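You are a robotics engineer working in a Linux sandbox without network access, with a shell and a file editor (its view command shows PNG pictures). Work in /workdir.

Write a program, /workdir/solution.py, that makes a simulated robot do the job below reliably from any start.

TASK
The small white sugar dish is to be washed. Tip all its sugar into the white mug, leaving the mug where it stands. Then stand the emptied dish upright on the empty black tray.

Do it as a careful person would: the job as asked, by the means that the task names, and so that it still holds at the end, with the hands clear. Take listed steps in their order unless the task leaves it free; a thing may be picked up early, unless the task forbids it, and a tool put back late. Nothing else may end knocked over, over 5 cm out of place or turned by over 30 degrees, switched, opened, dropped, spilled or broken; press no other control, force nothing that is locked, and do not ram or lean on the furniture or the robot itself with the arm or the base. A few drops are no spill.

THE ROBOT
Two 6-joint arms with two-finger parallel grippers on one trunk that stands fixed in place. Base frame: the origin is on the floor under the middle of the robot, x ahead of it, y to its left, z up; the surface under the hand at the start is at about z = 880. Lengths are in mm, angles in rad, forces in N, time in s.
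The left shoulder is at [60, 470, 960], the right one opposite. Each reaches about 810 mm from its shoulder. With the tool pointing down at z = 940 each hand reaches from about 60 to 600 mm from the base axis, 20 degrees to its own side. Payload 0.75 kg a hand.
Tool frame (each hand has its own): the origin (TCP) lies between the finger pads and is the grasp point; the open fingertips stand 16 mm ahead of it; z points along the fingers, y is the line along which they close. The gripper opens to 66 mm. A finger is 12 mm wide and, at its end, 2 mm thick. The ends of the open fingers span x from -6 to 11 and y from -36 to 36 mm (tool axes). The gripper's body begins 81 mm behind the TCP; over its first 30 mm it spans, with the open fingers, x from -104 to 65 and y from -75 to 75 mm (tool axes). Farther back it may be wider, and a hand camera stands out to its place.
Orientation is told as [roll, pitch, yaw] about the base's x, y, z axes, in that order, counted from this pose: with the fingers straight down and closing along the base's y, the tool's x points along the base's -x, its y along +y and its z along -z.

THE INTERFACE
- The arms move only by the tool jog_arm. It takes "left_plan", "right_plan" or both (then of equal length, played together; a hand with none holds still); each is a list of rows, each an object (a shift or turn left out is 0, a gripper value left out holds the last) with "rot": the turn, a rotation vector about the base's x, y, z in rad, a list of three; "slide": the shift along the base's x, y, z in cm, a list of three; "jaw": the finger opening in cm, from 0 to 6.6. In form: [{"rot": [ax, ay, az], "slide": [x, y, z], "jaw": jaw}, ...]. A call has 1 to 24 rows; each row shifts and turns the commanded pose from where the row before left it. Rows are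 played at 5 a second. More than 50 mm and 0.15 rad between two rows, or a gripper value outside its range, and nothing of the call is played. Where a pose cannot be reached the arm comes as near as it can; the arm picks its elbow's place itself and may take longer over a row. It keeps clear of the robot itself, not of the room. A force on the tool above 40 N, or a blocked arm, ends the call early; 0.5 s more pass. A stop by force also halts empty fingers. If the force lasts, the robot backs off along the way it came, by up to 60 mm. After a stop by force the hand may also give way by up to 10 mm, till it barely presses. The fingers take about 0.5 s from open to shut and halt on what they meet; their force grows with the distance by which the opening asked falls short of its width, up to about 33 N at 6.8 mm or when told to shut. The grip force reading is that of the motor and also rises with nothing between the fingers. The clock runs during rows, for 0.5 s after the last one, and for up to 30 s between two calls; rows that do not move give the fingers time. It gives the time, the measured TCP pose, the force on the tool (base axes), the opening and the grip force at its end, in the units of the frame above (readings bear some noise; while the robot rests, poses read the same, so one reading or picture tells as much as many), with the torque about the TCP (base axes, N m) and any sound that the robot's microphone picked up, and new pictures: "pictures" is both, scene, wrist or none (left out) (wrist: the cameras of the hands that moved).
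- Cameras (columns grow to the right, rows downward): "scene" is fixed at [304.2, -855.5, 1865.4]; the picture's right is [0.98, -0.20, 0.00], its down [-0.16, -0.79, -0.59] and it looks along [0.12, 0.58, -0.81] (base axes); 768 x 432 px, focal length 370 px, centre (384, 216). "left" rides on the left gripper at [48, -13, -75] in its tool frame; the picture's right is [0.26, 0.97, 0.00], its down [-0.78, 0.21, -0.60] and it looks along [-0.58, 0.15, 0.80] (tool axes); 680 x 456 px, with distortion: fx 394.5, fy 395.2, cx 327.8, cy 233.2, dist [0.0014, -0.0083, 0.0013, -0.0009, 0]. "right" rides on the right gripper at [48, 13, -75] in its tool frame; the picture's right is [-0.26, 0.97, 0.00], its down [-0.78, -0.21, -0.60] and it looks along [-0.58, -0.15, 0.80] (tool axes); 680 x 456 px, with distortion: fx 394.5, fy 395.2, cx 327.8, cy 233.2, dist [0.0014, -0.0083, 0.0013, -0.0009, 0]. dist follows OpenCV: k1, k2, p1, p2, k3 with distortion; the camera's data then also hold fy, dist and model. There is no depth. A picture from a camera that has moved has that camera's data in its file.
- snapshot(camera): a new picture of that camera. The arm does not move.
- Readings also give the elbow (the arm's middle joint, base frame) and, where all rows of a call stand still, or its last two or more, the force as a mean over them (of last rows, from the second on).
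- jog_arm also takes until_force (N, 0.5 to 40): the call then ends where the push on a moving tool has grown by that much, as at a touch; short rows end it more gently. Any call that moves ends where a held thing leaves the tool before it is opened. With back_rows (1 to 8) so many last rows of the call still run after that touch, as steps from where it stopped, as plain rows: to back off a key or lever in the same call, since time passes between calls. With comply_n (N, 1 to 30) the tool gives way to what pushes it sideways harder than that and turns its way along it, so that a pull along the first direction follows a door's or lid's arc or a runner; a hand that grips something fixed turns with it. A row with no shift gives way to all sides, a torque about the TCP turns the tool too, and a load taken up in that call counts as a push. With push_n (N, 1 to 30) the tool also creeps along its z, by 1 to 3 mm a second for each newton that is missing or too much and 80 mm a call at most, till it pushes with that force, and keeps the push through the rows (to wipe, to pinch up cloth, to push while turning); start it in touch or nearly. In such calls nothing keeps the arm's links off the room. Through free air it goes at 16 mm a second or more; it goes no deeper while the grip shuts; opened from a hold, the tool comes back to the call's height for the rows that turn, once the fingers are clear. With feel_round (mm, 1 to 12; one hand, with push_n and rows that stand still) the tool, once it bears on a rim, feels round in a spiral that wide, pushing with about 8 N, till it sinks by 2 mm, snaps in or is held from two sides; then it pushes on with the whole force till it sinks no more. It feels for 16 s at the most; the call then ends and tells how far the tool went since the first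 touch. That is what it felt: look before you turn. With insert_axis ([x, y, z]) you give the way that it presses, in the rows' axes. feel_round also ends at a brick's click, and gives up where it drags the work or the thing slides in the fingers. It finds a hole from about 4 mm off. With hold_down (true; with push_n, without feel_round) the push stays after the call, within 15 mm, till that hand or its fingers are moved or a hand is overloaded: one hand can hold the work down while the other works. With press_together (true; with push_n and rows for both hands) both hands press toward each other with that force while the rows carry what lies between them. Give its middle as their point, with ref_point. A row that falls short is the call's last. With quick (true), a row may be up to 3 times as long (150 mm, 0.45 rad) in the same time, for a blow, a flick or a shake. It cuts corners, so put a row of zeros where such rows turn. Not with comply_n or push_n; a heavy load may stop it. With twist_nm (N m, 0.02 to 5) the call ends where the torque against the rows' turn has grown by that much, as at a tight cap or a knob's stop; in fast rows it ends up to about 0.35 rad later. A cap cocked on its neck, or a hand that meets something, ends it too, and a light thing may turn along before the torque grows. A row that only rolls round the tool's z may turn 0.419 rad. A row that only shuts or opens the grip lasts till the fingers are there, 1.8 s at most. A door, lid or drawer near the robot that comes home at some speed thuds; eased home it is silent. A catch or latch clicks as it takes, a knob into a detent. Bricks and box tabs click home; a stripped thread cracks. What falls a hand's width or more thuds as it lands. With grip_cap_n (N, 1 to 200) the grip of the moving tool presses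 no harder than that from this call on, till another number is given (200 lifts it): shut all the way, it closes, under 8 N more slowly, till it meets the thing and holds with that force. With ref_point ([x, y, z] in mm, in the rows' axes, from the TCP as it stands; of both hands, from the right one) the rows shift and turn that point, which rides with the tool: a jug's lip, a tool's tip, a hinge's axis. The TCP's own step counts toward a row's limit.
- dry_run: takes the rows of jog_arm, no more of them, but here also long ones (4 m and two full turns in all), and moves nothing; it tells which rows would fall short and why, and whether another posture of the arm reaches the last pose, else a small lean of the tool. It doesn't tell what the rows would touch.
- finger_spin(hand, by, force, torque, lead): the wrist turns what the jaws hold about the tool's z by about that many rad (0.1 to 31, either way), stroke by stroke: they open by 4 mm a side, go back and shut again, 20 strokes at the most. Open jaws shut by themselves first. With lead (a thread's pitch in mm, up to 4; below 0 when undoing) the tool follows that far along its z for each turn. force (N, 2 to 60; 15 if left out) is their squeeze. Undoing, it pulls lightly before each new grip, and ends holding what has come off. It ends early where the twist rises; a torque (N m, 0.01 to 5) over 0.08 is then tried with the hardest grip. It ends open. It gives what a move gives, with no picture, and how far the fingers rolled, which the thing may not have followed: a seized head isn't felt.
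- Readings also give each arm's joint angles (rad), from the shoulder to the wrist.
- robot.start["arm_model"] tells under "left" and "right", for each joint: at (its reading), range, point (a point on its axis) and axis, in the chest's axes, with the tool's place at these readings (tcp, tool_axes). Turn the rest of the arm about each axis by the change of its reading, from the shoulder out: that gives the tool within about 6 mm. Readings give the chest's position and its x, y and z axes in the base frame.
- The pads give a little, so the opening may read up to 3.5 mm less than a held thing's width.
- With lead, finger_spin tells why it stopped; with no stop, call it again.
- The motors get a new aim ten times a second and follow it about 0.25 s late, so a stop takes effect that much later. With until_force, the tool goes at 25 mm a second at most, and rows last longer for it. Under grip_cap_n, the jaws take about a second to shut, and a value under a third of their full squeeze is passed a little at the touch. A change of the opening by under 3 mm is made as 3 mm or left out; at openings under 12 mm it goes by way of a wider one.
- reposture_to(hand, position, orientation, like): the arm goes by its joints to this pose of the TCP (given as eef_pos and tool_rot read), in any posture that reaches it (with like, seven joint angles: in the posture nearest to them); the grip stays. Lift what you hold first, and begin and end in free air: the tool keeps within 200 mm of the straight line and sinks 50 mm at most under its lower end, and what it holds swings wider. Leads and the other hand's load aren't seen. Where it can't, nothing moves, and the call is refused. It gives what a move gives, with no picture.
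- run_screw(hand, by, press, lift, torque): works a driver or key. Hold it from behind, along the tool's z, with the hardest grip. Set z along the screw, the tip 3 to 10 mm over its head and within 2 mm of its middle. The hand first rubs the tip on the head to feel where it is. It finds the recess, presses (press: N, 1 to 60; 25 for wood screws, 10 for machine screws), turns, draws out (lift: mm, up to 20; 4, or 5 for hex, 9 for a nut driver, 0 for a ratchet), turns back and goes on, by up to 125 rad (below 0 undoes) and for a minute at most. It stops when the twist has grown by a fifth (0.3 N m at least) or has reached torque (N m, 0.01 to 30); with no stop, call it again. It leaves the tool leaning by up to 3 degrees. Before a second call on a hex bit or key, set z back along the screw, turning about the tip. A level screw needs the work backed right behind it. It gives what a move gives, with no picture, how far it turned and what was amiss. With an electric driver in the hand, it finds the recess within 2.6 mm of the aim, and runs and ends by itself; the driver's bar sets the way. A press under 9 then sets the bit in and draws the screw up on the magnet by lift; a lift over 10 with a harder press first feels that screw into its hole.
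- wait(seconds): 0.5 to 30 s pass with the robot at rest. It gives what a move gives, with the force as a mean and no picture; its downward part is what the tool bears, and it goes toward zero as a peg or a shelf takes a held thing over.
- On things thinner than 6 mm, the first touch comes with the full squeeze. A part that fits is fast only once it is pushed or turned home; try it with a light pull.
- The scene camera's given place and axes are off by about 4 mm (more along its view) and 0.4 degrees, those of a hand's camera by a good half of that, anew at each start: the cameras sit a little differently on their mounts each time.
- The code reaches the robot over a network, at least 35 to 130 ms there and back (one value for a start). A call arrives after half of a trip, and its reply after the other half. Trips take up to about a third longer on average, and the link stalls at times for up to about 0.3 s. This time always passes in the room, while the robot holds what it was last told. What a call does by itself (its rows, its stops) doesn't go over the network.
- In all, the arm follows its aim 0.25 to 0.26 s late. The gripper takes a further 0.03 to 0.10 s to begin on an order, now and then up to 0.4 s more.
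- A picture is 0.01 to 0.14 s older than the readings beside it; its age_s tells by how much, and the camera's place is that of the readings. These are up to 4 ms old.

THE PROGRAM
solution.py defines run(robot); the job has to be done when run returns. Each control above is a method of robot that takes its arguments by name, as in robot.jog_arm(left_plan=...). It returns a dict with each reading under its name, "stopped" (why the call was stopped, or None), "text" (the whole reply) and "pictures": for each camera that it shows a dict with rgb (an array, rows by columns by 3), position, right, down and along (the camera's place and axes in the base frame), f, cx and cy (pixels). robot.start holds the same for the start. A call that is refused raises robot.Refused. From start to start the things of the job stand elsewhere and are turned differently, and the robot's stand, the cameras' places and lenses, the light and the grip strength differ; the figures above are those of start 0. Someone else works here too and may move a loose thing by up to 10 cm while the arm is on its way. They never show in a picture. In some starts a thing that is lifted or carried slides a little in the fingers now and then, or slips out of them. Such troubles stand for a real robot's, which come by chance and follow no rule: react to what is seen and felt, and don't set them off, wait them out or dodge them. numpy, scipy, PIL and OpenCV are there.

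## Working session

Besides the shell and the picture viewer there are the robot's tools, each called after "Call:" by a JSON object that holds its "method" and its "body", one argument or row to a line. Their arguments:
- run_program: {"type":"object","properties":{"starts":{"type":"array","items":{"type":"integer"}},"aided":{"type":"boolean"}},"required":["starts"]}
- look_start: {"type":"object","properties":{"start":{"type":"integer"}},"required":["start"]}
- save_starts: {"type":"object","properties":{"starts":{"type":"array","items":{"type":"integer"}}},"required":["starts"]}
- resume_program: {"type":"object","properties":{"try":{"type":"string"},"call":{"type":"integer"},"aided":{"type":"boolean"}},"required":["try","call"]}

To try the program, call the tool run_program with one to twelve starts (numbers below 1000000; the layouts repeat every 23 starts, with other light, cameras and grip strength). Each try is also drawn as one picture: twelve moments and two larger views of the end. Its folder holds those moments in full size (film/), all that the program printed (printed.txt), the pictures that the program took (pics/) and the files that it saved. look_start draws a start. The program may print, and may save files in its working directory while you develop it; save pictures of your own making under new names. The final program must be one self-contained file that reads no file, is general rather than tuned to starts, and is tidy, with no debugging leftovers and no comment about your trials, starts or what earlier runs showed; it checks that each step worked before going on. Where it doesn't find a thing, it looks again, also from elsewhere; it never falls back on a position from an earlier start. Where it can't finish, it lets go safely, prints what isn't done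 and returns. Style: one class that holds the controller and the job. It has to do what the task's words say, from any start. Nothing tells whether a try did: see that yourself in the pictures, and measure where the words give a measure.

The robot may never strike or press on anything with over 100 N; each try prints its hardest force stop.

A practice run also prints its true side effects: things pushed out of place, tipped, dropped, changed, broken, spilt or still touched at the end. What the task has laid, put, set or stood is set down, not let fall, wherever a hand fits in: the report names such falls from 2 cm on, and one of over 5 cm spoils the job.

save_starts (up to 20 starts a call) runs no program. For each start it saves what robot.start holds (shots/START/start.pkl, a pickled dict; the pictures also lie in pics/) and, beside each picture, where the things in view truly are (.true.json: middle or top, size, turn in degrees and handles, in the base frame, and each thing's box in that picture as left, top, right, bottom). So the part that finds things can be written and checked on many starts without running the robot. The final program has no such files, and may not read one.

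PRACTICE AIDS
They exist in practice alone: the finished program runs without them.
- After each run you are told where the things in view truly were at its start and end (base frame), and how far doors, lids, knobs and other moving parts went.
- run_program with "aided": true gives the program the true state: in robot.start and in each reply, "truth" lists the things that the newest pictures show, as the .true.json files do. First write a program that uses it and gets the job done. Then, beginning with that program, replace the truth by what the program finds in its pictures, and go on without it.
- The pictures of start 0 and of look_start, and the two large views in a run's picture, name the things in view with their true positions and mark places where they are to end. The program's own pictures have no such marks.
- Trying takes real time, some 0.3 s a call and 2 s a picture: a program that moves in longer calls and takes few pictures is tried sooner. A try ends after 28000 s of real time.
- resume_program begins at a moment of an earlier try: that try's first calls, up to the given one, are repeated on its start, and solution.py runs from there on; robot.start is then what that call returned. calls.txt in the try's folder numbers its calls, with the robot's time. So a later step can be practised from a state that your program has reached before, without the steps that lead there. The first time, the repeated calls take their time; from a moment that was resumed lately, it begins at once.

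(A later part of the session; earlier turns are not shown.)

Call:
{"method": "run_program", "body": {
  "starts": [6,7,8,11,12,13,14,15,17,19,20,21],
  "aided": true
}}

```text
start 6: the program ran to its end; ended at 112 s after 97 calls; force stops 0; side effects: none; picture: runs/011_start6/film.png
truly, at the start (base frame, mm): sugar dish middle [370.0, 92.0, 903.0], turned 127.0 degrees; mug middle [601.0, -174.0, 924.0], turned 29.0 degrees; black tray top [417.0, -528.0, 884.0], turned -76.0 degrees; serving tray middle [417.0, -528.0, 889.0], turned -76.0 degrees; kettle switch middle [634.0, 412.0, 918.0], turned to 0.0 degrees (shut 0.0, open 14.0)
truly, at the end (base frame, mm): sugar dish middle [426.0, -522.0, 906.0], turned 49.0 degrees; mug middle [601.0, -174.0, 924.0], turned 29.0 degrees; black tray top [417.0, -528.0, 884.0], turned -76.0 degrees; serving tray middle [417.0, -528.0, 889.0], turned -76.0 degrees
truly, parts that move: kettle switch turns from 0 (shut) to 14 (open) degrees: 0 at the start, 0 to 0 on the way, 0 at the end; spray bottle trigger turns from 0 (shut) to 20 (open) degrees: -0 at the start, -0 to -0 on the way, -0 at the end
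2. ] tilt 120.8/120 w 4.6 grain 0.024
[ 79  92.8]     right n25 at [ 519.9 -191.7 1045.9] miss [-0.7  3.3  5.8] 2.1 lead [ 1.  -1.7  7.1] room 0.13 F [0.0, -0.8, 2.9] w 4.6
[ 79  92.8] put_on_tray
[ 80  92.8]   tray ['scene'] 0.57 [ 413.  -525.8] [417.0, -528.0, 884.0]
[ 82  92.8]   tray ['scene', 'right', 'left'] 0.97 [ 422.7 -523.4] [417.0, -528.0, 884.0]
[ 82  92.8] hover_dish right
[ 83  96.6]     right n13 at [ 431.1 -485.9 1034.2] miss [ 0.6 -2.8  2.6] 0.7 lead [0.4 1.1 4.6] room 0.37 F [13.1, 1.8, 2.9] w 4.6
[ 84  98.6]     right n5 at [ 426.9 -482.7  953.7] miss [-3.6  0.4  1.1] 0.4 lead [4.1 0.8 3.5] room 0.31 F [0.5, -0.2, 6.4] w 4.6
[ 85  98.6]   right seat OK  ([ 91  80 100] s0.78 u2.4) [ 3.5  0.8  1.6 -0.3 -3.3  0.6] err [-2.3 -2.8 -0.3] tilt 0.8/1 w 4.6 grain 0.015
[ 86  98.6]   tray ['scene'] 0.90 [ 413.  -525.8] [417.0, -528.0, 884.0]
[ 86  98.6] set_down right
[ 87 100.6]     right n4 at [ 431.1 -483.3  932.7] miss [ 0.  -0.2 -0.1] 0.3 lead [4.  0.9 3.6] room 0.26 F [0.7, 1.7, 5.7] w 4.6
[ 88 100.6]   right seat OK  ([ 88  88 100] s0.77 u0.6) [ 3.6  0.8  1.5 -0.3 -3.3  0.6] err [-2.2 -2.6  0. ] tilt 0.2/0 w 4.6 grain 0.017
[ 89 102.8]     right n5 at [ 431.3 -483.5  921.7] miss [ 0.1 -0.3  2. ] 0.7 lead [4.  0.9 3.6] room 0.22 F [-2.3, 2.3, 9.3] w 4.6
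[ 90 104.4]     right n0 at [ 431.4 -483.5  918.7] miss [0. 0. 0.] 0.0 lead [4.  0.9 3.6] room 0.00 F [2.1, 0.2, 6.4] w 27.5
[ 91 106.4]     right n7 at [ 400.5 -471.8  977.9] miss [ 0.1 -0.  -1. ] 0.8 lead [3.9 0.9 4.6] room 0.24 F [1.8, -0.9, -10.7] w 27.5
[ 92 107.5]     right n3 at [ 401.5 -471.4 1015.3] miss [ 1.   0.4 -0.4] 0.5 lead [2.9 0.5 4.9] room 0.48 F [2.7, -0.3, -9.8] w 27.5
[ 93 109.7]     right n6 at [ 375.3 -517.  1074.1] miss [ 1.9 -0.9  0.9] 1.0 lead [1.  1.3 4.1] room 0.67 F [-11.6, 2.0, -8.7] w 65.5
[ 94 109.7]   right dish OK  ring0.84 ([100  42] s1.00 u0.4) [ 424.1 -522.3  929.5] err [-1.9 -0.3  1. ] tilt 0.0/0
[ 94 109.7]   grain 0.069
[ 94 109.7] stand_by right
[ 95 111.9]     right n5 at [ 315.8 -506.8 1172.2] miss [ 1.1 -0.3  2.2] 0.3 lead [-0.1  1.6  1.8] room 0.37 F [2.1, -2.6, -8.2] w 65.5
[ 95 111.9] locate dish
[ 96 111.9]   scene dish OK  ring0.73 ([100  62] s1.00 u3.2) [ 428.4 -521.7  930.7] err [2.4 0.3 2.2] tilt 0.0/0
[ 97 111.9]   tray ['scene'] 1.00 [ 422.7 -523.4] [417.0, -528.0, 884.0]
Done: the sugar is in the mug and the dish stands on the black tray.
[ 97 111.9] dq [-12.4   1.7 -11.9  26.    4.8 -68.6   5.1  -2.5  -4.4  16.2 -19.8   9.4] table 881.0

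start 7: the program ran to its end; ended at 112 s after 88 calls; force stops 0; side effects: none; picture: runs/011_start7/film.png
truly, at the start (base frame, mm): sugar dish middle [383.0, 12.0, 903.0], turned 92.0 degrees; mug middle [543.0, -113.0, 924.0], turned -47.0 degrees; black tray top [477.0, -431.0, 884.0], turned 142.0 degrees; kettle switch middle [634.0, 462.0, 918.0], turned to 0.0 degrees (shut 0.0, open 14.0); serving tray middle [477.0, -431.0, 889.0], turned 142.0 degrees
truly, at the end (base frame, mm): sugar dish middle [482.0, -416.0, 906.0], turned 41.0 degrees; mug middle [543.0, -113.0, 924.0], turned -47.0 degrees; black tray top [477.0, -431.0, 884.0], turned 142.0 degrees; serving tray middle [477.0, -431.0, 889.0], turned 142.0 degrees
truly, parts that move: kettle switch turns from 0 (shut) to 14 (open) degrees: 0 at the start, 0 to 0 on the way, 0 at the end; top drawer slides from 0 (shut) to 370 (open) mm: 0 at the start, 0 to 0 on the way, 0 at the end; spray bottle trigger turns from 0 (shut) to 20 (open) degrees: -0 at the start, -0 to -0 on the way, -0 at the end
431.0, 884.0]
[ 71  88.1]   tray ['scene', 'right', 'left'] 0.98 [ 475.  -416.5] [477.0, -431.0, 884.0]
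[ 71  88.1] hover_dish right
[ 72  92.0]     right n12 at [ 473.9 -377.6 1029.9] miss [ 1.7 -1.5  2.7] 0.8 lead [0.6 1.4 5.4] room 0.37 F [15.9, 5.3, 3.0] w 4.9
[ 73  94.2]     right n5 at [ 470.4 -376.1  948. ] miss [-1.8  0.  -0.1] 0.3 lead [2.4 1.3 5.5] room 0.27 F [-1.9, -0.4, 2.8] w 4.9
[ 74  94.2]   right seat OK  ([90 88 98] s0.86 u2.0) [ 1.6  0.8 -2.5  1.1 -3.4 -0.2] err [-3.9  0.5  1.6] tilt 0.8/1 w 4.9 grain 0.000
[ 75  94.2]   tray ['scene'] 1.00 [ 472.1 -420.5] [477.0, -431.0, 884.0]
[ 75  94.2] set_down right
[ 76  96.2]     right n3 at [ 470.7 -376.7  931. ] miss [-1.7 -0.6  2.7] 0.3 lead [4.1 2.  2.8] room 0.22 F [1.4, 2.3, 6.9] w 4.9
[ 77  97.2]     right n1 at [ 470.4 -376.9  926.2] miss [-2.  -0.9 -2.1] 0.3 lead [6.1 2.9 4.9] room 0.22 F [-11.9, -5.3, -1.2] w 4.9
[ 78  98.3]     right n1 at [ 472.3 -376.7  927.9] miss [-0.1 -0.6 -0.4] 0.3 lead [6.3 3.6 5.3] room 0.22 F [-13.7, -5.6, -3.6] w 4.9
[ 79  98.3]   right seat OK  ([86 90 98] s0.85 u0.4) [ 1.6  0.8 -2.5  1.  -3.4 -0.2] err [-4.3  0.9  1.5] tilt 0.3/1 w 4.9 grain 0.000
[ 80 100.7]     right n5 at [ 474.9 -374.4  919. ] miss [2.4 1.7 3.7] 0.6 lead [6.3 3.6 5.3] room 0.18 F [2.1, 0.7, 8.5] w 4.9
[ 81 102.8]     right n0 at [ 474.8 -374.4  919. ] miss [0. 0. 0.] 0.0 lead [6.3 3.6 5.3] room 0.00 F [0.8, 0.2, -0.9] w 28.1
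[ 82 104.9]     right n7 at [ 442.3 -375.2  975.7] miss [ 2.3 -0.1  1.1] 0.3 lead [4.  3.7 4.2] room 0.21 F [7.2, 2.0, -5.2] w 28.1
[ 83 106.2]     right n3 at [ 440.8 -373.7 1013.4] miss [-1.4  1.5 -1.7] 0.3 lead [5.4 2.2 6. ] room 0.42 F [0.2, -0.8, -10.6] w 28.1
[ 84 108.4]     right n6 at [ 430.  -420.8 1076.3] miss [3.  0.3 3.2] 0.6 lead [2.5 1.9 2.7] room 0.62 F [-14.4, -0.3, -8.3] w 66.0
[ 85 108.4]   right dish OK  ring0.66 ([100  54] s1.00 u0.4) [ 478.5 -414.7  929.2] err [-3.5  1.3  0.7] tilt 0.0/0
[ 85 108.4]   grain 0.058
[ 85 108.4] stand_by right
[ 86 111.0]     right n6 at [ 324.8 -435.7 1179.3] miss [ 1.7 -0.5  1.8] 0.1 lead [0.8 2.3 1. ] room 0.50 F [2.0, 1.1, -9.4] w 66.0
[ 86 111.0] locate dish
[ 87 111.0]   scene dish OK  ring0.59 ([100  52] s1.00 u0.5) [ 478.4 -414.7  929.2] err [-3.6  1.3  0.7] tilt 0.0/0
[ 88 111.0]   tray ['scene'] 0.99 [ 472.1 -420.5] [477.0, -431.0, 884.0]
Done: the sugar is in the mug and the dish stands on the black tray.
[ 88 111.0] dq [ -9.6   0.9  -0.6  33.4  20.7 -58.2   3.5  -7.4  -9.8  32.8   9.2  19. ] table 880.7

start 8: the program ran to its end; ended at 107 s after 85 calls; force stops 0; side effects: none; picture: runs/011_start8/film.png
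truly, at the start (base frame, mm): sugar dish middle [303.0, 117.0, 903.0], turned 0.0 degrees; mug middle [336.0, -171.0, 924.0], turned -167.0 degrees; black tray top [428.0, -432.0, 884.0], turned -77.0 degrees; kettle switch middle [584.0, 462.0, 918.0], turned to 0.0 degrees (shut 0.0, open 14.0); kettle lid middle [681.0, 514.0, 1095.0], turned to -0.0 degrees (shut 0.0, open 82.0); serving tray middle [428.0, -432.0, 889.0], turned -77.0 degrees; kettle middle [680.0, 486.0, 994.0], turned -90.0 degrees
truly, at the end (base frame, mm): sugar dish middle [434.0, -434.0, 906.0], turned -64.0 degrees; mug middle [336.0, -171.0, 924.0], turned -167.0 degrees; black tray top [428.0, -432.0, 884.0], turned -77.0 degrees; serving tray middle [428.0, -432.0, 889.0], turned -77.0 degrees
truly, parts that move: kettle switch turns from 0 (shut) to 14 (open) degrees: 0 at the start, 0 to 0 on the way, 0 at the end; kettle lid turns from 0 (shut) to 82 (open) degrees: -0 at the start, -0 to -0 on the way, -0 at the end; top drawer slides from 0 (shut) to 370 (open) mm: 0 at the start, 0 to 0 on the way, 0 at the end
67  79.9]   right seat OK  ([100  93  96] s0.86 u1.0) [ 2.1  1.2  0.3  0.4 -2.6  0.1] err [ 3.6  2.9 -4. ] tilt 120.8/121 w 4.6 grain 0.005
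[ 69  86.7]     right n25 at [ 366.6  -76.4 1031.4] miss [-0.7  0.6 -4.2] 1.6 lead [1.1 1.  7.7] room 0.35 F [-11.2, -25.8, -9.8] w 4.6
[ 69  86.7] put_on_tray
[ 70  86.7]   tray ['scene'] 1.00 [ 436.  -432.3] [428.0, -432.0, 884.0]
[ 70  86.7] hover_dish right
[ 71  90.1]     right n13 at [ 434.6 -392.  1031.5] miss [0.9 0.  3.9] 1.7 lead [0.5 1.1 4.1] room 0.53 F [14.5, 5.8, 3.6] w 4.6
[ 72  92.2]     right n5 at [ 430.9 -393.4  950.9] miss [-2.8 -1.3  2.4] 0.3 lead [3.3 2.5 1.8] room 0.31 F [1.7, 1.7, 7.9] w 4.6
[ 73  92.2]   right seat OK  ([ 94  82 100] s0.82 u2.5) [ 2.4  1.2  0.4  0.3 -3.4  0.2] err [ 3.3  2.4 -1.5] tilt 1.0/1 w 4.6 grain 0.000
[ 74  92.2]   tray ['scene'] 0.94 [ 438.4 -442. ] [428.0, -432.0, 884.0]
[ 74  92.2] set_down right
[ 75  94.3]     right n4 at [ 434.1 -391.2  929.2] miss [0.4 0.8 0.4] 0.3 lead [3.  1.8 1.4] room 0.26 F [0.5, -0.1, 5.7] w 4.6
[ 76  94.3]   right seat OK  ([92 82 97] s0.82 u0.4) [ 2.5  1.2  0.4  0.3 -3.4  0.2] err [ 3.4  2.4 -2.2] tilt 0.3/1 w 4.6 grain 0.000
[ 77  96.7]     right n5 at [ 434.8 -391.3  918.3] miss [1.  0.6 2.5] 0.3 lead [3.  1.8 1.4] room 0.22 F [2.2, 0.7, 9.2] w 4.6
[ 78  98.3]     right n0 at [ 434.3 -391.4  916.9] miss [0. 0. 0.] 0.0 lead [3.  1.8 1.4] room 0.00 F [1.2, -0.3, 7.6] w 27.6
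[ 79 100.4]     right n7 at [ 398.9 -390.6  972.5] miss [-2.3 -1.2 -2.5] 0.4 lead [5.2 3.  3.9] room 0.25 F [2.0, -0.6, -11.3] w 27.6
[ 80 101.6]     right n3 at [ 400.4 -388.2 1013. ] miss [1.5 2.4 0. ] 0.6 lead [3.8 0.5 3.9] room 0.48 F [0.4, 1.2, -10.5] w 27.6
[ 81 103.8]     right n6 at [ 390.9 -438.6 1073.3] miss [ 3.6 -1.9  2.6] 1.4 lead [0.3 2.3 1.4] room 0.65 F [-13.3, -0.8, -9.9] w 65.5
[ 82 103.8]   right dish OK  ring0.57 ([100  39] s1.00 u0.3) [ 438.2 -431.7  927.2] err [ 4.2  2.3 -1.3] tilt 0.0/0
[ 82 103.8]   grain 0.007
[ 82 103.8] stand_by right
[ 83 106.2]     right n5 at [ 320.2 -443.4 1172.8] miss [2.2 0.6 1.1] 0.6 lead [-1.9  1.6  0.3] room 0.37 F [1.3, -1.0, -10.8] w 65.5
[ 83 106.2] locate dish
[ 84 106.2]   scene dish OK  ring0.64 ([100  79] s1.00 u1.3) [ 437.6 -431.3  927.5] err [ 3.6  2.7 -1. ] tilt 0.0/0
[ 85 106.2]   tray ['scene'] 1.00 [ 436.  -432.3] [428.0, -432.0, 884.0]
Done: the sugar is in the mug and the dish stands on the black tray.
[ 85 106.2] dq [-17.1   3.3   3.3  57.6 -23.8  55.1   0.7  12.1   1.4 -48.4 -27.  -22.3] table 878.5

start 11: the program ran to its end; ended at 155 s after 122 calls; force stops 0; side effects: none; picture: runs/011_start11/film.png
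truly, at the start (base frame, mm): sugar dish middle [516.0, 100.0, 903.0], turned 68.0 degrees; mug middle [516.0, -104.0, 924.0], turned 139.0 degrees; black tray top [472.0, -385.0, 884.0], turned 178.0 degrees; kettle switch middle [633.0, 413.0, 918.0], turned to 0.0 degrees (shut 0.0, open 14.0); serving tray middle [472.0, -385.0, 889.0], turned 178.0 degrees
truly, at the end (base frame, mm): sugar dish middle [484.0, -381.0, 906.0], turned 10.0 degrees; mug middle [516.0, -104.0, 924.0], turned 139.0 degrees; black tray top [472.0, -385.0, 884.0], turned 178.0 degrees; serving tray middle [472.0, -385.0, 889.0], turned 178.0 degrees
truly, parts that move: kettle switch turns from 0 (shut) to 14 (open) degrees: 0 at the start, 0 to 0 on the way, 0 at the end; kettle lid turns from 0 (shut) to 82 (open) degrees: -0 at the start, -0 to -0 on the way, -0 at the end; spray bottle trigger turns from 0 (shut) to 20 (open) degrees: -0 at the start, -0 to -0 on the way, -0 at the end
.5 -129.9 1042.3] miss [-0.9  2.1  3.5] 1.7 lead [1.7 0.1 8.1] room 0.15 F [-9.9, -12.4, -5.7] w 2.4
[105 133.9] put_on_tray
[106 133.9]   tray ['scene'] 0.82 [ 491.7 -374.1] [472.0, -385.0, 884.0]
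[106 133.9] hover_dish right
[107 137.3]     right n13 at [ 484.  -336.7 1031.9] miss [ 0.3 -2.1  1. ] 1.7 lead [1.7 2.1 7.2] room 0.33 F [16.0, 6.9, 3.8] w 2.4
[108 139.3]     right n5 at [ 481.7 -334.6  954.5] miss [-2.1  0.1  2.7] 0.7 lead [3.6 2.  4.6] room 0.46 F [1.8, 0.3, 5.7] w 2.4
[109 139.3]   right seat OK  ([15 16 37] s0.96 u4.3) ([ 85  73 100] s0.94 u3.4) [  3.2   1.1   0.1   1.  -13.6  -1.5] err [10.   5.3  1.7] tilt 7.1/8 w 2.4 grain 0.032
[110 139.3]   tray ['scene'] 0.92 [ 483.2 -362.8] [472.0, -385.0, 884.0]
[110 139.3] set_down right
[111 141.8]     right n5 at [ 482.1 -333.1  928.7] miss [-3.   1.1 -2.7] 0.6 lead [6.7 0.9 7.3] room 0.47 F [-14.8, -5.0, -3.9] w 2.4
[112 142.8]     right n1 at [ 485.3 -334.8  931.1] miss [ 0.2 -0.6 -0.3] 0.5 lead [6.5 1.5 7.6] room 0.55 F [-13.7, -5.0, -2.9] w 2.4
[113 142.8]   right seat OK  ([ 83  63 100] s0.94 u0.7) [  3.1   1.1   0.2   0.7 -13.6  -1.4] err [10.3  5.3  1.3] tilt 0.1/0 w 2.4 grain 0.030
[114 145.1]     right n5 at [ 487.  -335.4  921.8] miss [ 2.  -1.2  3.3] 0.5 lead [6.5 1.5 7.6] room 0.52 F [3.2, 1.4, 8.8] w 2.4
[115 146.7]     right n0 at [ 486.7 -334.9  921.4] miss [0. 0. 0.] 0.0 lead [6.5 1.5 7.6] room 0.00 F [1.3, 0.8, 5.9] w 28.4
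[116 148.7]     right n7 at [ 464.3 -334.5  982.1] miss [ 1.6 -0.8 -0.5] 0.2 lead [4.9 2.3 8.1] room 0.54 F [0.7, -1.2, -9.0] w 28.4
[117 149.6]     right n2 at [ 465.5 -332.7 1015.5] miss [1.2 1.9 0.5] 0.2 lead [3.7 0.5 7.5] room 0.75 F [0.2, -1.4, -9.0] w 28.4
[118 151.7]     right n5 at [ 445.6 -388.9 1076.6] miss [ 1.1 -2.6  3. ] 0.8 lead [2.7 3.  4.6] room 0.59 F [-15.5, -2.7, -9.0] w 65.9
[119 151.7]   right dish OK  ring0.85 ([100  41] s1.00 u0.4) [ 494.2 -375.6  930.4] err [10.2  5.4  1.9] tilt 0.0/0
[119 151.7]   grain 0.045
[119 151.7] stand_by right
[120 154.3]     right n7 at [ 324.  -412.6 1184.8] miss [1.5 1.1 3.8] 0.6 lead [1.1 1.8 0.8] room 0.48 F [7.3, 2.9, 4.6] w 65.9
[120 154.3] locate dish
[121 154.3]   scene dish OK  ring0.59 ([89 45] s1.00 u0.8) [ 494.3 -375.7  930.1] err [10.3  5.3  1.6] tilt 0.0/0
[122 154.3]   tray ['scene'] 0.99 [ 482.5 -372.8] [472.0, -385.0, 884.0]
Done: the sugar is in the mug and the dish stands on the black tray.
[122 154.3] dq [ -7.9   4.1 -12.8  50.3 -38.3 -16.2 -34.4   4.9  -8.9  52.5  16.1  12.5] table 881.1

start 12: the program ran to its end; ended at 145 s after 119 calls; force stops 0; side effects: none; picture: runs/011_start12/film.png
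truly, at the start (base frame, mm): sugar dish middle [506.0, 125.0, 903.0], turned 84.0 degrees; mug middle [409.0, -228.0, 924.0], turned 175.0 degrees; black tray top [501.0, -473.0, 884.0], turned -24.0 degrees; kettle switch middle [634.0, 412.0, 918.0], turned to 0.0 degrees (shut 0.0, open 14.0); serving tray middle [501.0, -473.0, 889.0], turned -24.0 degrees; kettle lid middle [731.0, 464.0, 1095.0], turned to -0.0 degrees (shut 0.0, open 82.0)
truly, at the end (base frame, mm): sugar dish middle [509.0, -474.0, 906.0], turned 21.0 degrees; mug middle [409.0, -228.0, 924.0], turned 175.0 degrees; black tray top [501.0, -473.0, 884.0], turned -24.0 degrees; serving tray middle [501.0, -473.0, 889.0], turned -24.0 degrees
truly, parts that move: kettle switch turns from 0 (shut) to 14 (open) degrees: 0 at the start, 0 to 0 on the way, 0 at the end; kettle lid turns from 0 (shut) to 82 (open) degrees: -0 at the start, -0 to -0 on the way, -0 at the end; top drawer slides from 0 (shut) to 370 (open) mm: 0 at the start, 0 to 0 on the way, 0 at the end
 124.0]   tray ['scene'] 1.00 [ 508.7 -477.8] [501.0, -473.0, 884.0]
[102 124.0] hover_dish right
[103 127.3]     right n13 at [ 511.8 -438.4 1026.6] miss [ 1.7 -0.4 -0.2] 1.7 lead [ 2. -1.  9.] room 0.54 F [17.9, 2.0, 2.3] w 3.2
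[104 129.2]     right n5 at [ 507.8 -436.7  952.7] miss [-2.3  1.2  4.9] 1.2 lead [ 4.2 -2.3  4.1] room 0.28 F [1.8, -0.8, 6.1] w 3.2
[105 129.2]   right seat OK  ([ 98  96 100] s0.91 u1.7) [ 0.1  1.5 -1.9  5.1 -1.7 -2.6] err [ 1.8 -3.5  2.5] tilt 0.9/1 w 3.2 grain 0.000
[106 129.2]   tray ['scene'] 0.80 [ 501.6 -469.1] [501.0, -473.0, 884.0]
[106 129.2] set_down right
[107 131.2]     right n4 at [ 509.1 -439.6  927.3] miss [-0.7 -1.7 -0.6] 0.6 lead [ 4.9 -0.6  4.7] room 0.22 F [1.7, 0.3, 7.1] w 3.2
[108 132.1]     right n1 at [ 508.5 -438.   925.3] miss [-1.3 -0.  -2.6] 0.5 lead [ 6.3 -0.6  7.3] room 0.22 F [-15.6, -1.4, -2.6] w 3.2
[109 133.1]     right n1 at [ 509.8 -437.5  926.6] miss [-0.   0.4 -1.3] 0.2 lead [ 6.3 -1.   8.6] room 0.22 F [-1.2, -1.7, -5.5] w 3.2
[110 133.1]   right seat OK  ([ 96 100  98] s0.91 u0.4) [ 0.1  1.5 -1.9  5.1 -1.7 -2.5] err [ 1.5 -3.4  2.6] tilt 0.1/1 w 3.2 grain 0.000
[111 135.1]     right n4 at [ 512.2 -437.4  920.2] miss [2.3 0.5 5.2] 0.7 lead [ 6.3 -1.   8.6] room 0.18 F [1.5, 0.4, 8.1] w 3.2
[112 136.6]     right n0 at [ 512.1 -438.7  919.5] miss [0. 0. 0.] 0.0 lead [ 6.3 -1.   8.6] room 0.00 F [-0.1, -1.0, 5.1] w 28.0
[113 138.6]     right n7 at [ 479.3 -438.3  977.5] miss [ 3.1 -0.8  3.9] 0.7 lead [ 3.2 -0.2  4.7] room 0.20 F [15.5, 0.3, -1.2] w 28.0
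[114 139.7]     right n3 at [ 478.3 -436.9 1010.4] miss [-1.   1.4 -3.3] 0.4 lead [ 4.1 -1.6  8. ] room 0.39 F [1.6, -0.3, -10.2] w 28.0
[115 141.9]     right n6 at [ 462.5 -478.1 1076. ] miss [ 2.  -1.5  2.9] 0.8 lead [ 2.1 -0.1  5. ] room 0.60 F [-16.7, 2.9, -10.7] w 66.0
[116 141.9]   right dish OK  ring0.57 ([100  43] s1.00 u0.5) [ 513.5 -477.1  929.3] err [ 4.5 -3.1  0.8] tilt 0.0/0
[116 141.9]   grain 0.048
[116 141.9] stand_by right
[117 144.5]     right n7 at [ 330.5 -475.8 1187.3] miss [ 1.2 -0.9  5.3] 0.8 lead [ 0.9  0.9 -0.3] room 0.51 F [10.7, -2.4, 8.5] w 66.0
[117 144.5] locate dish
[118 144.5]   scene dish OK  ring0.70 ([82 78] s1.00 u1.1) [ 513.  -477.   929.5] err [ 4. -3.  1.] tilt 0.0/0
[119 144.5]   tray ['scene'] 1.00 [ 508.7 -477.8] [501.0, -473.0, 884.0]
Done: the sugar is in the mug and the dish stands on the black tray.
[119 144.5] dq [ 14.8  -1.6   6.7 -49.4 -23.7 -19.9   3.6  -2.1   8.2   1.9 -35.3   3.1] table 880.4

start 13: the program ran to its end; ended at 110 s after 86 calls; force stops 0; side effects: spilled 3 ml or g; something was spilt; picture: runs/011_start13/film.png
truly, at the start (base frame, mm): sugar dish middle [348.0, 131.0, 903.0], turned -82.0 degrees; mug middle [467.0, -135.0, 924.0], turned -171.0 degrees; black tray top [491.0, -391.0, 884.0], turned 72.0 degrees; kettle switch middle [634.0, 462.0, 918.0], turned to 0.0 degrees (shut 0.0, open 14.0); serving tray middle [491.0, -391.0, 889.0], turned 72.0 degrees
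truly, at the end (base frame, mm): sugar dish middle [492.0, -384.0, 906.0], turned -130.0 degrees; mug middle [467.0, -135.0, 924.0], turned -171.0 degrees; black tray top [491.0, -391.0, 884.0], turned 72.0 degrees; serving tray middle [491.0, -391.0, 889.0], turned 72.0 degrees
truly, parts that move: kettle switch turns from 0 (shut) to 14 (open) degrees: 0 at the start, 0 to 0 on the way, 0 at the end; top drawer slides from 0 (shut) to 370 (open) mm: 0 at the start, 0 to 0 on the way, 0 at the end; spray bottle trigger turns from 0 (shut) to 20 (open) degrees: -0 at the start, -0 to -0 on the way, -0 at the end
3] w 4.0
[ 67  86.8] put_on_tray
[ 68  86.8]   tray ['scene'] 0.63 [ 506.9 -395.3] [491.0, -391.0, 884.0]
[ 70  86.8]   tray ['scene', 'right', 'left'] 0.87 [ 494.9 -386.1] [491.0, -391.0, 884.0]
[ 70  86.8] hover_dish right
[ 71  91.0]     right n13 at [ 485.  -348.1 1033.3] miss [ 0.8 -3.3 -3.8] 1.4 lead [0.6 2.2 7.9] room 0.29 F [17.0, 7.0, 3.2] w 3.8
[ 72  93.1]     right n5 at [ 481.4 -344.6  962. ] miss [-2.7  0.2  3.9] 0.6 lead [3.3 2.  4. ] room 0.55 F [1.6, 0.6, 5.9] w 3.8
[ 73  93.1]   right seat OK  ([ 53  45 100] s0.82 u7.6) ([85 80 79] s0.86 u2.0) [  2.    0.   11.4  -1.7 -14.1  -0.3] err [ 3.9 -0.3 -4.5] tilt 4.6/5 w 3.8 grain 0.016
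[ 74  93.1]   tray ['scene'] 0.80 [ 483.8 -387.8] [491.0, -391.0, 884.0]
[ 74  93.1] set_down right
[ 75  95.5]     right n4 at [ 483.4 -345.3  937.6] miss [-0.7 -0.8 -1.6] 0.4 lead [4.1 2.8 5.6] room 0.56 F [-12.4, -5.7, -3.4] w 3.8
[ 76  96.6]     right n1 at [ 483.6 -344.2  938.6] miss [-0.5  0.3 -0.6] 0.3 lead [4.6 2.4 6.3] room 0.59 F [-3.8, -1.1, -3.5] w 3.8
[ 77  96.6]   right seat OK  ([83 75 93] s0.83 u0.9) [  2.    0.   11.3  -1.6 -13.6  -0. ] err [ 3.8 -0.9 -4.3] tilt 0.8/1 w 3.8 grain 0.014
[ 78  99.0]     right n5 at [ 484.8 -343.6  927.9] miss [0.7 1.  1.7] 0.5 lead [4.6 2.4 6.3] room 0.54 F [1.9, 0.7, 6.2] w 3.8
[ 79 101.1]     right n0 at [ 484.2 -343.6  927.7] miss [0. 0. 0.] 0.0 lead [4.6 2.4 6.3] room 0.00 F [-7.6, -3.2, -2.5] w 27.7
[ 80 103.1]     right n7 at [ 462.8 -340.2  988.4] miss [ 1.6  0.5 -1.6] 0.2 lead [3.  1.9 7.8] room 0.56 F [0.4, -0.2, -9.3] w 27.7
[ 81 104.2]     right n2 at [ 463.1 -339.4 1013.7] miss [0.3 0.8 0.1] 0.1 lead [2.7 1.1 7.7] room 0.75 F [0.8, 0.0, -10.2] w 27.7
[ 82 106.2]     right n5 at [ 448.  -396.5 1075.2] miss [ 2.  -1.4  3.4] 0.8 lead [0.7 2.5 4.3] room 0.61 F [-15.5, -2.2, -9.2] w 65.7
[ 83 106.2]   right dish OK  ring0.52 ([100  56] s1.00 u0.6) [ 495.1 -384.2  927.2] err [ 3.1 -0.2 -1.3] tilt 0.0/0
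[ 83 106.2]   grain 0.066
[ 83 106.2] stand_by right
[ 84 109.1]     right n7 at [ 324.2 -419.  1186. ] miss [1.3 0.  5.3] 0.7 lead [-0.6  2.4 -0.9] room 0.49 F [10.2, 0.7, 6.3] w 65.7
[ 84 109.1] locate dish
[ 85 109.1]   scene dish OK  ring0.67 ([100  61] s1.00 u0.5) [ 495.3 -383.8  927.4] err [ 3.3  0.2 -1.1] tilt 0.0/0
[ 86 109.1]   tray ['scene'] 1.00 [ 491.6 -379.8] [491.0, -391.0, 884.0]
Done: the sugar is in the mug and the dish stands on the black tray.
[ 86 109.1] dq [  4.9   0.4   9.3 -10.1 -23.7  -2.9  -4.8   4.   -5.6  21.8 -24.3 -24. ] table 879.0

start 14: the program ran to its end; ended at 107 s after 91 calls; force stops 2, the hardest at 40 N; side effects: none; picture: runs/011_start14/film.png
truly, at the start (base frame, mm): sugar dish middle [389.0, 124.0, 903.0], turned 168.0 degrees; mug middle [574.0, -202.0, 924.0], turned 34.0 degrees; black tray top [440.0, -548.0, 884.0], turned -21.0 degrees; kettle switch middle [633.0, 413.0, 918.0], turned to 0.0 degrees (shut 0.0, open 14.0); kettle lid middle [731.0, 465.0, 1095.0], turned to -0.0 degrees (shut 0.0, open 82.0); serving tray middle [440.0, -548.0, 889.0], turned -21.0 degrees
truly, at the end (base frame, mm): sugar dish middle [459.0, -544.0, 906.0], turned 94.0 degrees; mug middle [574.0, -202.0, 924.0], turned 34.0 degrees; black tray top [440.0, -548.0, 884.0], turned -21.0 degrees; serving tray middle [440.0, -548.0, 889.0], turned -21.0 degrees
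truly, parts that move: kettle switch turns from 0 (shut) to 14 (open) degrees: 0 at the start, 0 to 0 on the way, 0 at the end; kettle lid turns from 0 (shut) to 82 (open) degrees: -0 at the start, -0 to -0 on the way, -0 at the end; top drawer slides from 0 (shut) to 370 (open) mm: 0 at the start, 0 to 0 on the way, 0 at the end; spray bottle trigger turns from 0 (shut) to 20 (open) degrees: -0 at the start, -0 to -0 on the way, -0 at the end
[ 463.7 -505.4 1032.7] miss [-0.3 -2.5  1.6] 1.0 lead [-1.8 -4.2 -4.1] room 0.38 F [16.1, 1.0, 3.1] w 2.8
[ 74  90.1]     right n5 at [ 461.5 -503.3  954.2] miss [-2.5 -0.4  2.1] 0.2 lead [ 0.8 -3.8 -6.3] room 0.33 F [2.9, -0.8, 6.8] w 2.8
[ 75  90.1]   right seat OK  ([  7   3 100] s0.83 u4.2) ([ 96  32 100] s0.84 u2.9) [  2.4   0.6   3.6  -1.2 -10.9   0.4] err [-1.9  0.7  0.2] tilt 7.8/8 w 2.8 grain 0.003
[ 76  90.1]   tray ['scene'] 0.67 [ 369.8 -504.7] [440.0, -548.0, 884.0]
[ 78  90.1]   tray ['scene', 'right', 'left'] 0.89 [ 442.5 -538.3] [440.0, -548.0, 884.0]
[ 78  90.1] set_down right
[ 79  92.9]     right n5 at [ 460.7 -503.6  930.1] miss [-3.5 -0.9 -2.8] 0.6 lead [ 4.4 -2.8 -3.5] room 0.35 F [-14.7, -0.6, -3.9] w 2.8
[ 80  94.0]     right n1 at [ 465.6 -501.6  933.1] miss [1.3 1.2 0.3] 0.2 lead [ 3.  -4.  -3.7] room 0.44 F [-12.8, -1.4, -4.0] w 2.8
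[ 81  94.9]     right n1 at [ 465.4 -503.3  932.9] miss [ 1.1 -0.5  0.1] 0.3 lead [ 1.9 -3.5 -3.8] room 0.44 F [14.9, 0.2, 0.4] w 2.8
[ 82  94.9]   right seat OK  ([ 91  53 100] s0.83 u0.5) [  2.3   0.5   3.9  -1.4 -10.9   0.4] err [-0.3  0.  -0.3] tilt 0.2/0 w 2.8 grain 0.008
[ 83  97.4]     right n5 at [ 465.7 -502.2  923. ] miss [1.6 0.4 3. ] 0.7 lead [ 1.9 -3.5 -3.8] room 0.40 F [3.1, 0.9, 8.2] w 2.8
[ 84  99.0]     right n0 at [ 465.  -501.6  922.1] miss [0. 0. 0.] 0.0 lead [ 1.9 -3.5 -3.8] room 0.00 F [-2.6, -1.0, 3.3] w 27.8
[ 85 101.0]     right n7 at [ 441.6 -489.8  981.5] miss [ 0.3  0.7 -1.2] 0.5 lead [ 1.5 -4.2 -2.6] room 0.43 F [-0.3, -1.5, -10.6] w 27.8
[ 86 101.9]     right n2 at [ 442.  -489.3 1015.3] miss [0.3 0.5 0.8] 0.2 lead [ 1.2 -4.7 -3.5] room 0.65 F [0.5, -1.3, -9.3] w 27.8
[ 87 103.9]     right n5 at [ 410.4 -534.5 1074.8] miss [ 2.  -0.7  2.6] 1.2 lead [-0.8 -4.  -6. ] room 0.66 F [-15.3, 4.0, -9.9] w 65.8
[ 88 103.9]   right dish OK  ring0.55 ([100  24] s1.00 u0.7) [ 459.9 -541.4  928.9] err [0.9 2.6 0.4] tilt 0.0/0
[ 88 103.9]   grain 0.041
[ 88 103.9] stand_by right
[ 89 106.3]     right n6 at [ 319.8 -516.3 1179.1] miss [0.8 0.2 3.5] 0.7 lead [-1.6 -4.2 -9.5] room 0.45 F [1.4, -2.6, -9.5] w 65.8
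[ 89 106.3] locate dish
[ 90 106.3]   scene dish OK  ring0.68 ([100  77] s1.00 u2.3) [ 457.3 -540.5  928.8] err [-1.7  3.5  0.3] tilt 0.0/0
[ 91 106.3]   tray ['scene'] 0.81 [ 445.  -544.9] [440.0, -548.0, 884.0]
Done: the sugar is in the mug and the dish stands on the black tray.
[ 91 106.3] dq [ -9.4  -5.5   9.5  24.7   0.9  35.   -3.1  -1.5  -7.9 -10.6  -0.4   5.6] table 879.7

start 15: the program ran to its end; ended at 103 s after 90 calls; force stops 0; side effects: none; picture: runs/011_start15/film.png
truly, at the start (base frame, mm): sugar dish middle [359.0, 159.0, 903.0], turned -70.0 degrees; mug middle [353.0, -134.0, 924.0], turned -30.0 degrees; black tray top [432.0, -440.0, 884.0], turned -100.0 degrees; kettle switch middle [584.0, 462.0, 918.0], turned to 0.0 degrees (shut 0.0, open 14.0); serving tray middle [432.0, -440.0, 889.0], turned -100.0 degrees; kettle lid middle [681.0, 514.0, 1095.0], turned to -0.0 degrees (shut 0.0, open 82.0); kettle middle [680.0, 486.0, 994.0], turned -90.0 degrees
truly, at the end (base frame, mm): sugar dish middle [438.0, -442.0, 906.0], turned -153.0 degrees; mug middle [353.0, -134.0, 924.0], turned -30.0 degrees; black tray top [432.0, -440.0, 884.0], turned -100.0 degrees; serving tray middle [432.0, -440.0, 889.0], turned -100.0 degrees
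truly, parts that move: kettle switch turns from 0 (shut) to 14 (open) degrees: 0 at the start, 0 to 0 on the way, 0 at the end; kettle lid turns from 0 (shut) to 82 (open) degrees: -0 at the start, -0 to -0 on the way, -0 at the end; top drawer slides from 0 (shut) to 370 (open) mm: 0 at the start, 0 to 0 on the way, 0 at the end
 tray ['scene'] 1.00 [ 440.  -441.2] [432.0, -440.0, 884.0]
[ 73  81.7] hover_dish right
[ 74  85.6]     right n16 at [ 436.7 -403.6 1024.6] miss [ 0.4 -2.6  1.2] 1.1 lead [4.  1.3 5. ] room 0.66 F [14.0, 4.9, 4.4] w 3.3
[ 75  87.6]     right n5 at [ 435.1 -401.2  946.7] miss [-1.1 -0.2  2.4] 0.6 lead [5.1 1.5 2.6] room 0.39 F [2.7, 1.3, 7.1] w 3.3
[ 76  87.6]   right seat OK  ([44 47 20] s0.96 u6.5) ([93 74 98] s0.96 u2.1) [ -3.2   0.6  -1.    1.7 -10.6  -0.7] err [ 4.9 -0.5 -4.1] tilt 3.2/4 w 3.3 grain 0.008
[ 77  87.6]   tray ['scene'] 0.72 [ 432.7 -429.1] [432.0, -440.0, 884.0]
[ 77  87.6] set_down right
[ 78  89.5]     right n3 at [ 433.9 -402.2  924.1] miss [ 0.1 -1.2 -1.7] 0.8 lead [5.  2.7 4.4] room 0.39 F [2.6, 1.5, 5.8] w 3.3
[ 79  90.4]     right n1 at [ 431.6 -401.2  923.6] miss [-2.2 -0.2 -2.3] 0.6 lead [7.1 2.9 6.6] room 0.39 F [-4.9, -1.8, -7.7] w 3.3
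[ 80  91.4]     right n1 at [ 433.7 -401.1  925.3] miss [-0.1 -0.1 -0.6] 0.3 lead [7.2 3.  7.2] room 0.39 F [-0.8, -0.1, -8.5] w 3.3
[ 81  91.4]   right seat OK  ([ 87  86 100] s0.96 u0.5) [ -3.2   0.5  -0.8   1.8 -10.5  -0.7] err [ 5.  -0.4 -4.4] tilt 0.4/1 w 3.3 grain 0.000
[ 82  93.6]     right n5 at [ 435.5 -401.4  916.8] miss [ 1.7 -0.5  3.8] 0.5 lead [7.2 3.  7.2] room 0.34 F [2.7, 0.2, 6.3] w 3.3
[ 83  96.0]     right n0 at [ 435.7 -402.   916.8] miss [0. 0. 0.] 0.0 lead [7.2 3.  7.2] room 0.00 F [0.1, -1.3, 1.3] w 28.1
[ 84  97.9]     right n7 at [ 410.8 -396.6  978.1] miss [2.3 2.1 2.2] 0.7 lead [4.9 0.9 5. ] room 0.37 F [-0.5, -2.0, -10.1] w 28.1
[ 85  98.9]     right n2 at [ 410.3 -396.1 1012. ] miss [-0.5  0.5 -0.7] 0.3 lead [5.4 0.5 5.7] room 0.61 F [-0.2, -0.5, -9.4] w 28.1
[ 86 100.8]     right n5 at [ 393.5 -446.9 1072.2] miss [ 2.2 -1.3  0.7] 0.6 lead [3.2 1.8 4.9] room 0.66 F [-12.1, -0.1, -9.7] w 65.9
[ 87 100.8]   right dish OK  ring0.58 ([100  42] s1.00 u0.2) [ 441.5 -440.8  927.7] err [ 3.5  1.2 -0.8] tilt 0.0/0
[ 87 100.8]   grain 0.050
[ 87 100.8] stand_by right
[ 88 103.0]     right n5 at [ 319.5 -451.8 1178.1] miss [ 0.9 -1.4  6.1] 0.4 lead [ 2.3  3.2 -1.1] room 0.39 F [0.2, 0.5, -9.5] w 65.9
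[ 88 103.0] locate dish
[ 89 103.0]   scene dish OK  ring0.80 ([100  87] s1.00 u0.7) [ 440.9 -440.7  928.1] err [ 2.9  1.3 -0.4] tilt 0.0/0
[ 90 103.0]   tray ['scene'] 1.00 [ 435.1 -444.7] [432.0, -440.0, 884.0]
Done: the sugar is in the mug and the dish stands on the black tray.
[ 90 103.0] dq [ 13.1   0.4   2.6 -26.2 -13.6  20.7 -11.1   4.7  -7.3  40.8  -9.   -6.5] table 879.3

start 17: the program ran to its end; ended at 311 s after 320 calls; force stops 0; side effects: none; picture: runs/011_start17/film.png
truly, at the start (base frame, mm): sugar dish middle [493.0, 144.0, 903.0], turned 169.0 degrees; mug middle [542.0, -132.0, 924.0], turned 113.0 degrees; black tray top [505.0, -511.0, 884.0], turned -129.0 degrees; kettle switch middle [633.0, 463.0, 918.0], turned to 0.0 degrees (shut 0.0, open 14.0)
truly, at the end (base frame, mm): sugar dish middle [416.0, 55.0, 903.0], turned 157.0 degrees; mug middle [542.0, -132.0, 924.0], turned 113.0 degrees; black tray top [505.0, -511.0, 884.0], turned -129.0 degrees
truly, parts that move: kettle switch turns from 0 (shut) to 14 (open) degrees: 0 at the start, 0 to 0 on the way, 0 at the end; kettle lid turns from 0 (shut) to 82 (open) degrees: -0 at the start, -0 to -0 on the way, -0 at the end; spray bottle trigger turns from 0 (shut) to 20 (open) degrees: -0 at the start, -0 to -0 on the way, -0 at the end; top drawer slides from 0 (shut) to 370 (open) mm: 0 at the start, 0 to 0 on the way, 0 at the end
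5.9
[305 282.0]   left mug --  ([46 58] s1.00 u2.3) [ 547.6 -148.6  966.2] err [-1.  -0.9 -1.8] tilt 0.0/0
[306 285.4]     right n11 at [ 491.6 -149.2 1037. ] miss [-3.8  1.4  4.1] 0.7 lead [ 3.2  0.3 11.8] room 0.12 F [-20.7, -22.4, -12.0] w 3.2
Setback: the mug is not to be seen standing upright.
[306 285.4] hover_dish right
[307 289.4]     right n17 at [ 377.6   71.  1022.6] miss [-1.7 -1.3 -2.7] 0.3 lead [ 4.9  1.5 14.5] room 0.16 F [-13.8, -25.5, -10.4] w 3.2
[308 291.4]     right n5 at [378.   71.9 945.9] miss [-1.3 -0.4  1.9] 0.4 lead [ 6.2  1.9 12.5] room 0.27 F [2.4, 3.8, 4.6] w 3.2
[309 291.4]   right seat OK  ([ 96  71 100] s0.93 u0.7) [-0.6  1.5 -1.1  3.9 -2.7 -1.3] err [-0.9 -2.2  0.5] tilt 0.3/0 w 3.2 grain 0.672
[309 291.4] set_down right
[310 293.2]     right n4 at [381.3  69.8 925.5] miss [ 2.1 -2.3  1.5] 0.5 lead [ 4.1  4.3 11.1] room 0.49 F [1.9, 3.8, 5.9] w 3.2
[311 294.1]     right n1 at [377.9  71.1 921.2] miss [-1.4 -1.1 -2.8] 0.5 lead [ 5.4  5.4 13.9] room 0.51 F [-8.9, -16.8, -1.9] w 3.2
[312 295.1]     right n1 at [379.5  71.6 923. ] miss [ 0.2 -0.5 -1.1] 0.4 lead [ 5.2  5.9 15. ] room 0.51 F [-12.7, -18.5, -3.3] w 3.2
[313 295.1]   right seat OK  ([ 94  80 100] s0.93 u0.2) [-0.6  1.5 -1.   3.8 -2.7 -1.3] err [-1.6 -1.7  0.7] tilt 0.2/1 w 3.2 grain 0.678
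[314 297.1]     right n4 at [381.6  74.8 914.2] miss [2.4 2.6 3.1] 0.7 lead [ 5.2  5.9 15. ] room 0.52 F [8.0, 15.2, 9.8] w 3.2
[315 299.5]     right n0 at [381.5  74.4 914.5] miss [0. 0. 0.] 0.0 lead [ 5.2  5.9 15. ] room 0.00 F [-3.6, -7.2, -1.4] w 28.4
[316 301.4]     right n7 at [361.   51.3 966.7] miss [ 1.4  5.4 -3.6] 0.4 lead [ 3.8  0.6 18.6] room 0.54 F [11.6, 20.1, 0.6] w 28.4
[316 301.4] stand_by right
[317 302.6]     right n3 at [ 361.3   51.9 1012. ] miss [ 0.3  0.6 -0.2] 0.4 lead [ 3.5 -0.  18.8] room 0.48 F [-0.3, -0.8, -8.5] w 28.4
[318 306.9]     right n17 at [ 301.1 -318.2 1221.5] miss [ 4.7 -2.  19.6] 2.4 lead [-1.1  2.1 -1. ] room 0.58 F [2.3, 3.4, -6.8] w 65.9
[318 306.9] stand_by right
[319 308.7]     right n4 at [ 236.8 -256.8 1193.8] miss [-1.6  0.3 -0.1] 0.7 lead [ 0.6  1.8 -0.9] room 0.67 F [1.5, 0.5, 5.3] w 65.9
[319 308.7] stand_by left
[320 311.0]     left n7 at [ 240.9  257.9 1193.8] miss [ 2.6  1.2 -1.5] 1.3 lead [0.1 1.1 3.7] room 0.68 F [-6.9, 4.5, -12.8] w 65.9
Not done: the sugar is not all in the mug and the dish does not stand on the black tray.
[320 311.0] dq [ 11.8  -1.8  18.7 -38.1 -12.8  43.2  -0.   -0.    0.   -0.    0.   -0. ] table 878.5

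start 19: the program ran to its end; ended at 150 s after 123 calls; force stops 0; side effects: none; picture: runs/011_start19/film.png
truly, at the start (base frame, mm): sugar dish middle [495.0, 118.0, 903.0], turned -87.0 degrees; mug middle [414.0, -136.0, 924.0], turned 54.0 degrees; black tray top [443.0, -449.0, 884.0], turned -113.0 degrees; kettle switch middle [634.0, 412.0, 918.0], turned to 0.0 degrees (shut 0.0, open 14.0); kettle lid middle [731.0, 464.0, 1095.0], turned to -0.0 degrees (shut 0.0, open 82.0); serving tray middle [443.0, -449.0, 889.0], turned -113.0 degrees
truly, at the end (base frame, mm): sugar dish middle [444.0, -451.0, 906.0], turned -160.0 degrees; mug middle [414.0, -136.0, 924.0], turned 54.0 degrees; black tray top [443.0, -449.0, 884.0], turned -113.0 degrees; serving tray middle [443.0, -449.0, 889.0], turned -113.0 degrees
truly, parts that move: kettle switch turns from 0 (shut) to 14 (open) degrees: 0 at the start, 0 to 0 on the way, 0 at the end; kettle lid turns from 0 (shut) to 82 (open) degrees: -0 at the start, -0 to -0 on the way, -0 at the end; top drawer slides from 0 (shut) to 370 (open) mm: 0 at the start, 0 to 0 on the way, 0 at the end
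106 129.8]     right n15 at [ 444.3 -409.5 1030.2] miss [ 0.9 -0.6  8.4] 1.4 lead [2.5 0.3 2. ] room 0.41 F [12.0, 4.8, 2.7] w 4.3
[107 131.7]     right n5 at [ 440.2 -408.9  943.7] miss [-3.2  0.1  0.9] 0.3 lead [5.7 0.2 1.2] room 0.28 F [0.4, 0.6, 5.8] w 4.3
[108 131.7]   right seat OK  ([96 85 97] s0.93 u2.7) [-0.9  3.  -3.4  2.3 -1.6 -0.7] err [ 0.1  4.2 -1.9] tilt 0.7/1 w 4.3 grain 0.000
[109 131.7]   tray ['scene'] 0.91 [ 444.  -448.8] [443.0, -449.0, 884.0]
[109 131.7] set_down right
[110 133.7]     right n4 at [ 444.7 -412.9  920.7] miss [ 1.2 -4.  -2.3] 0.3 lead [4.6 4.2 3.5] room 0.23 F [0.6, 1.1, 5.0] w 4.3
[111 134.8]     right n1 at [ 442.1 -408.4  922.6] miss [-1.4  0.5 -0.4] 0.6 lead [5.9 3.6 3.9] room 0.23 F [6.4, 0.2, -7.6] w 4.3
[112 135.8]     right n1 at [ 445.  -409.9  923.4] miss [ 1.5 -1.   0.4] 0.6 lead [4.5 4.6 3.5] room 0.23 F [5.4, 3.1, -5.9] w 4.3
[113 136.7]     right n1 at [ 442.7 -407.9  923.1] miss [-0.9  1.   0.1] 0.3 lead [5.4 3.6 3.4] room 0.23 F [1.1, -0.6, -8.3] w 4.3
[114 136.7]   right seat OK  ([96 89 93] s0.93 u0.7) [-0.8  3.  -3.5  2.3 -1.7 -0.7] err [-0.6  4.1 -2.2] tilt 0.1/1 w 4.3 grain 0.000
[115 138.9]     right n5 at [ 446.7 -409.1  913.4] miss [ 3.  -0.2  3.5] 0.9 lead [5.4 3.6 3.4] room 0.19 F [-0.3, 3.0, 11.6] w 4.3
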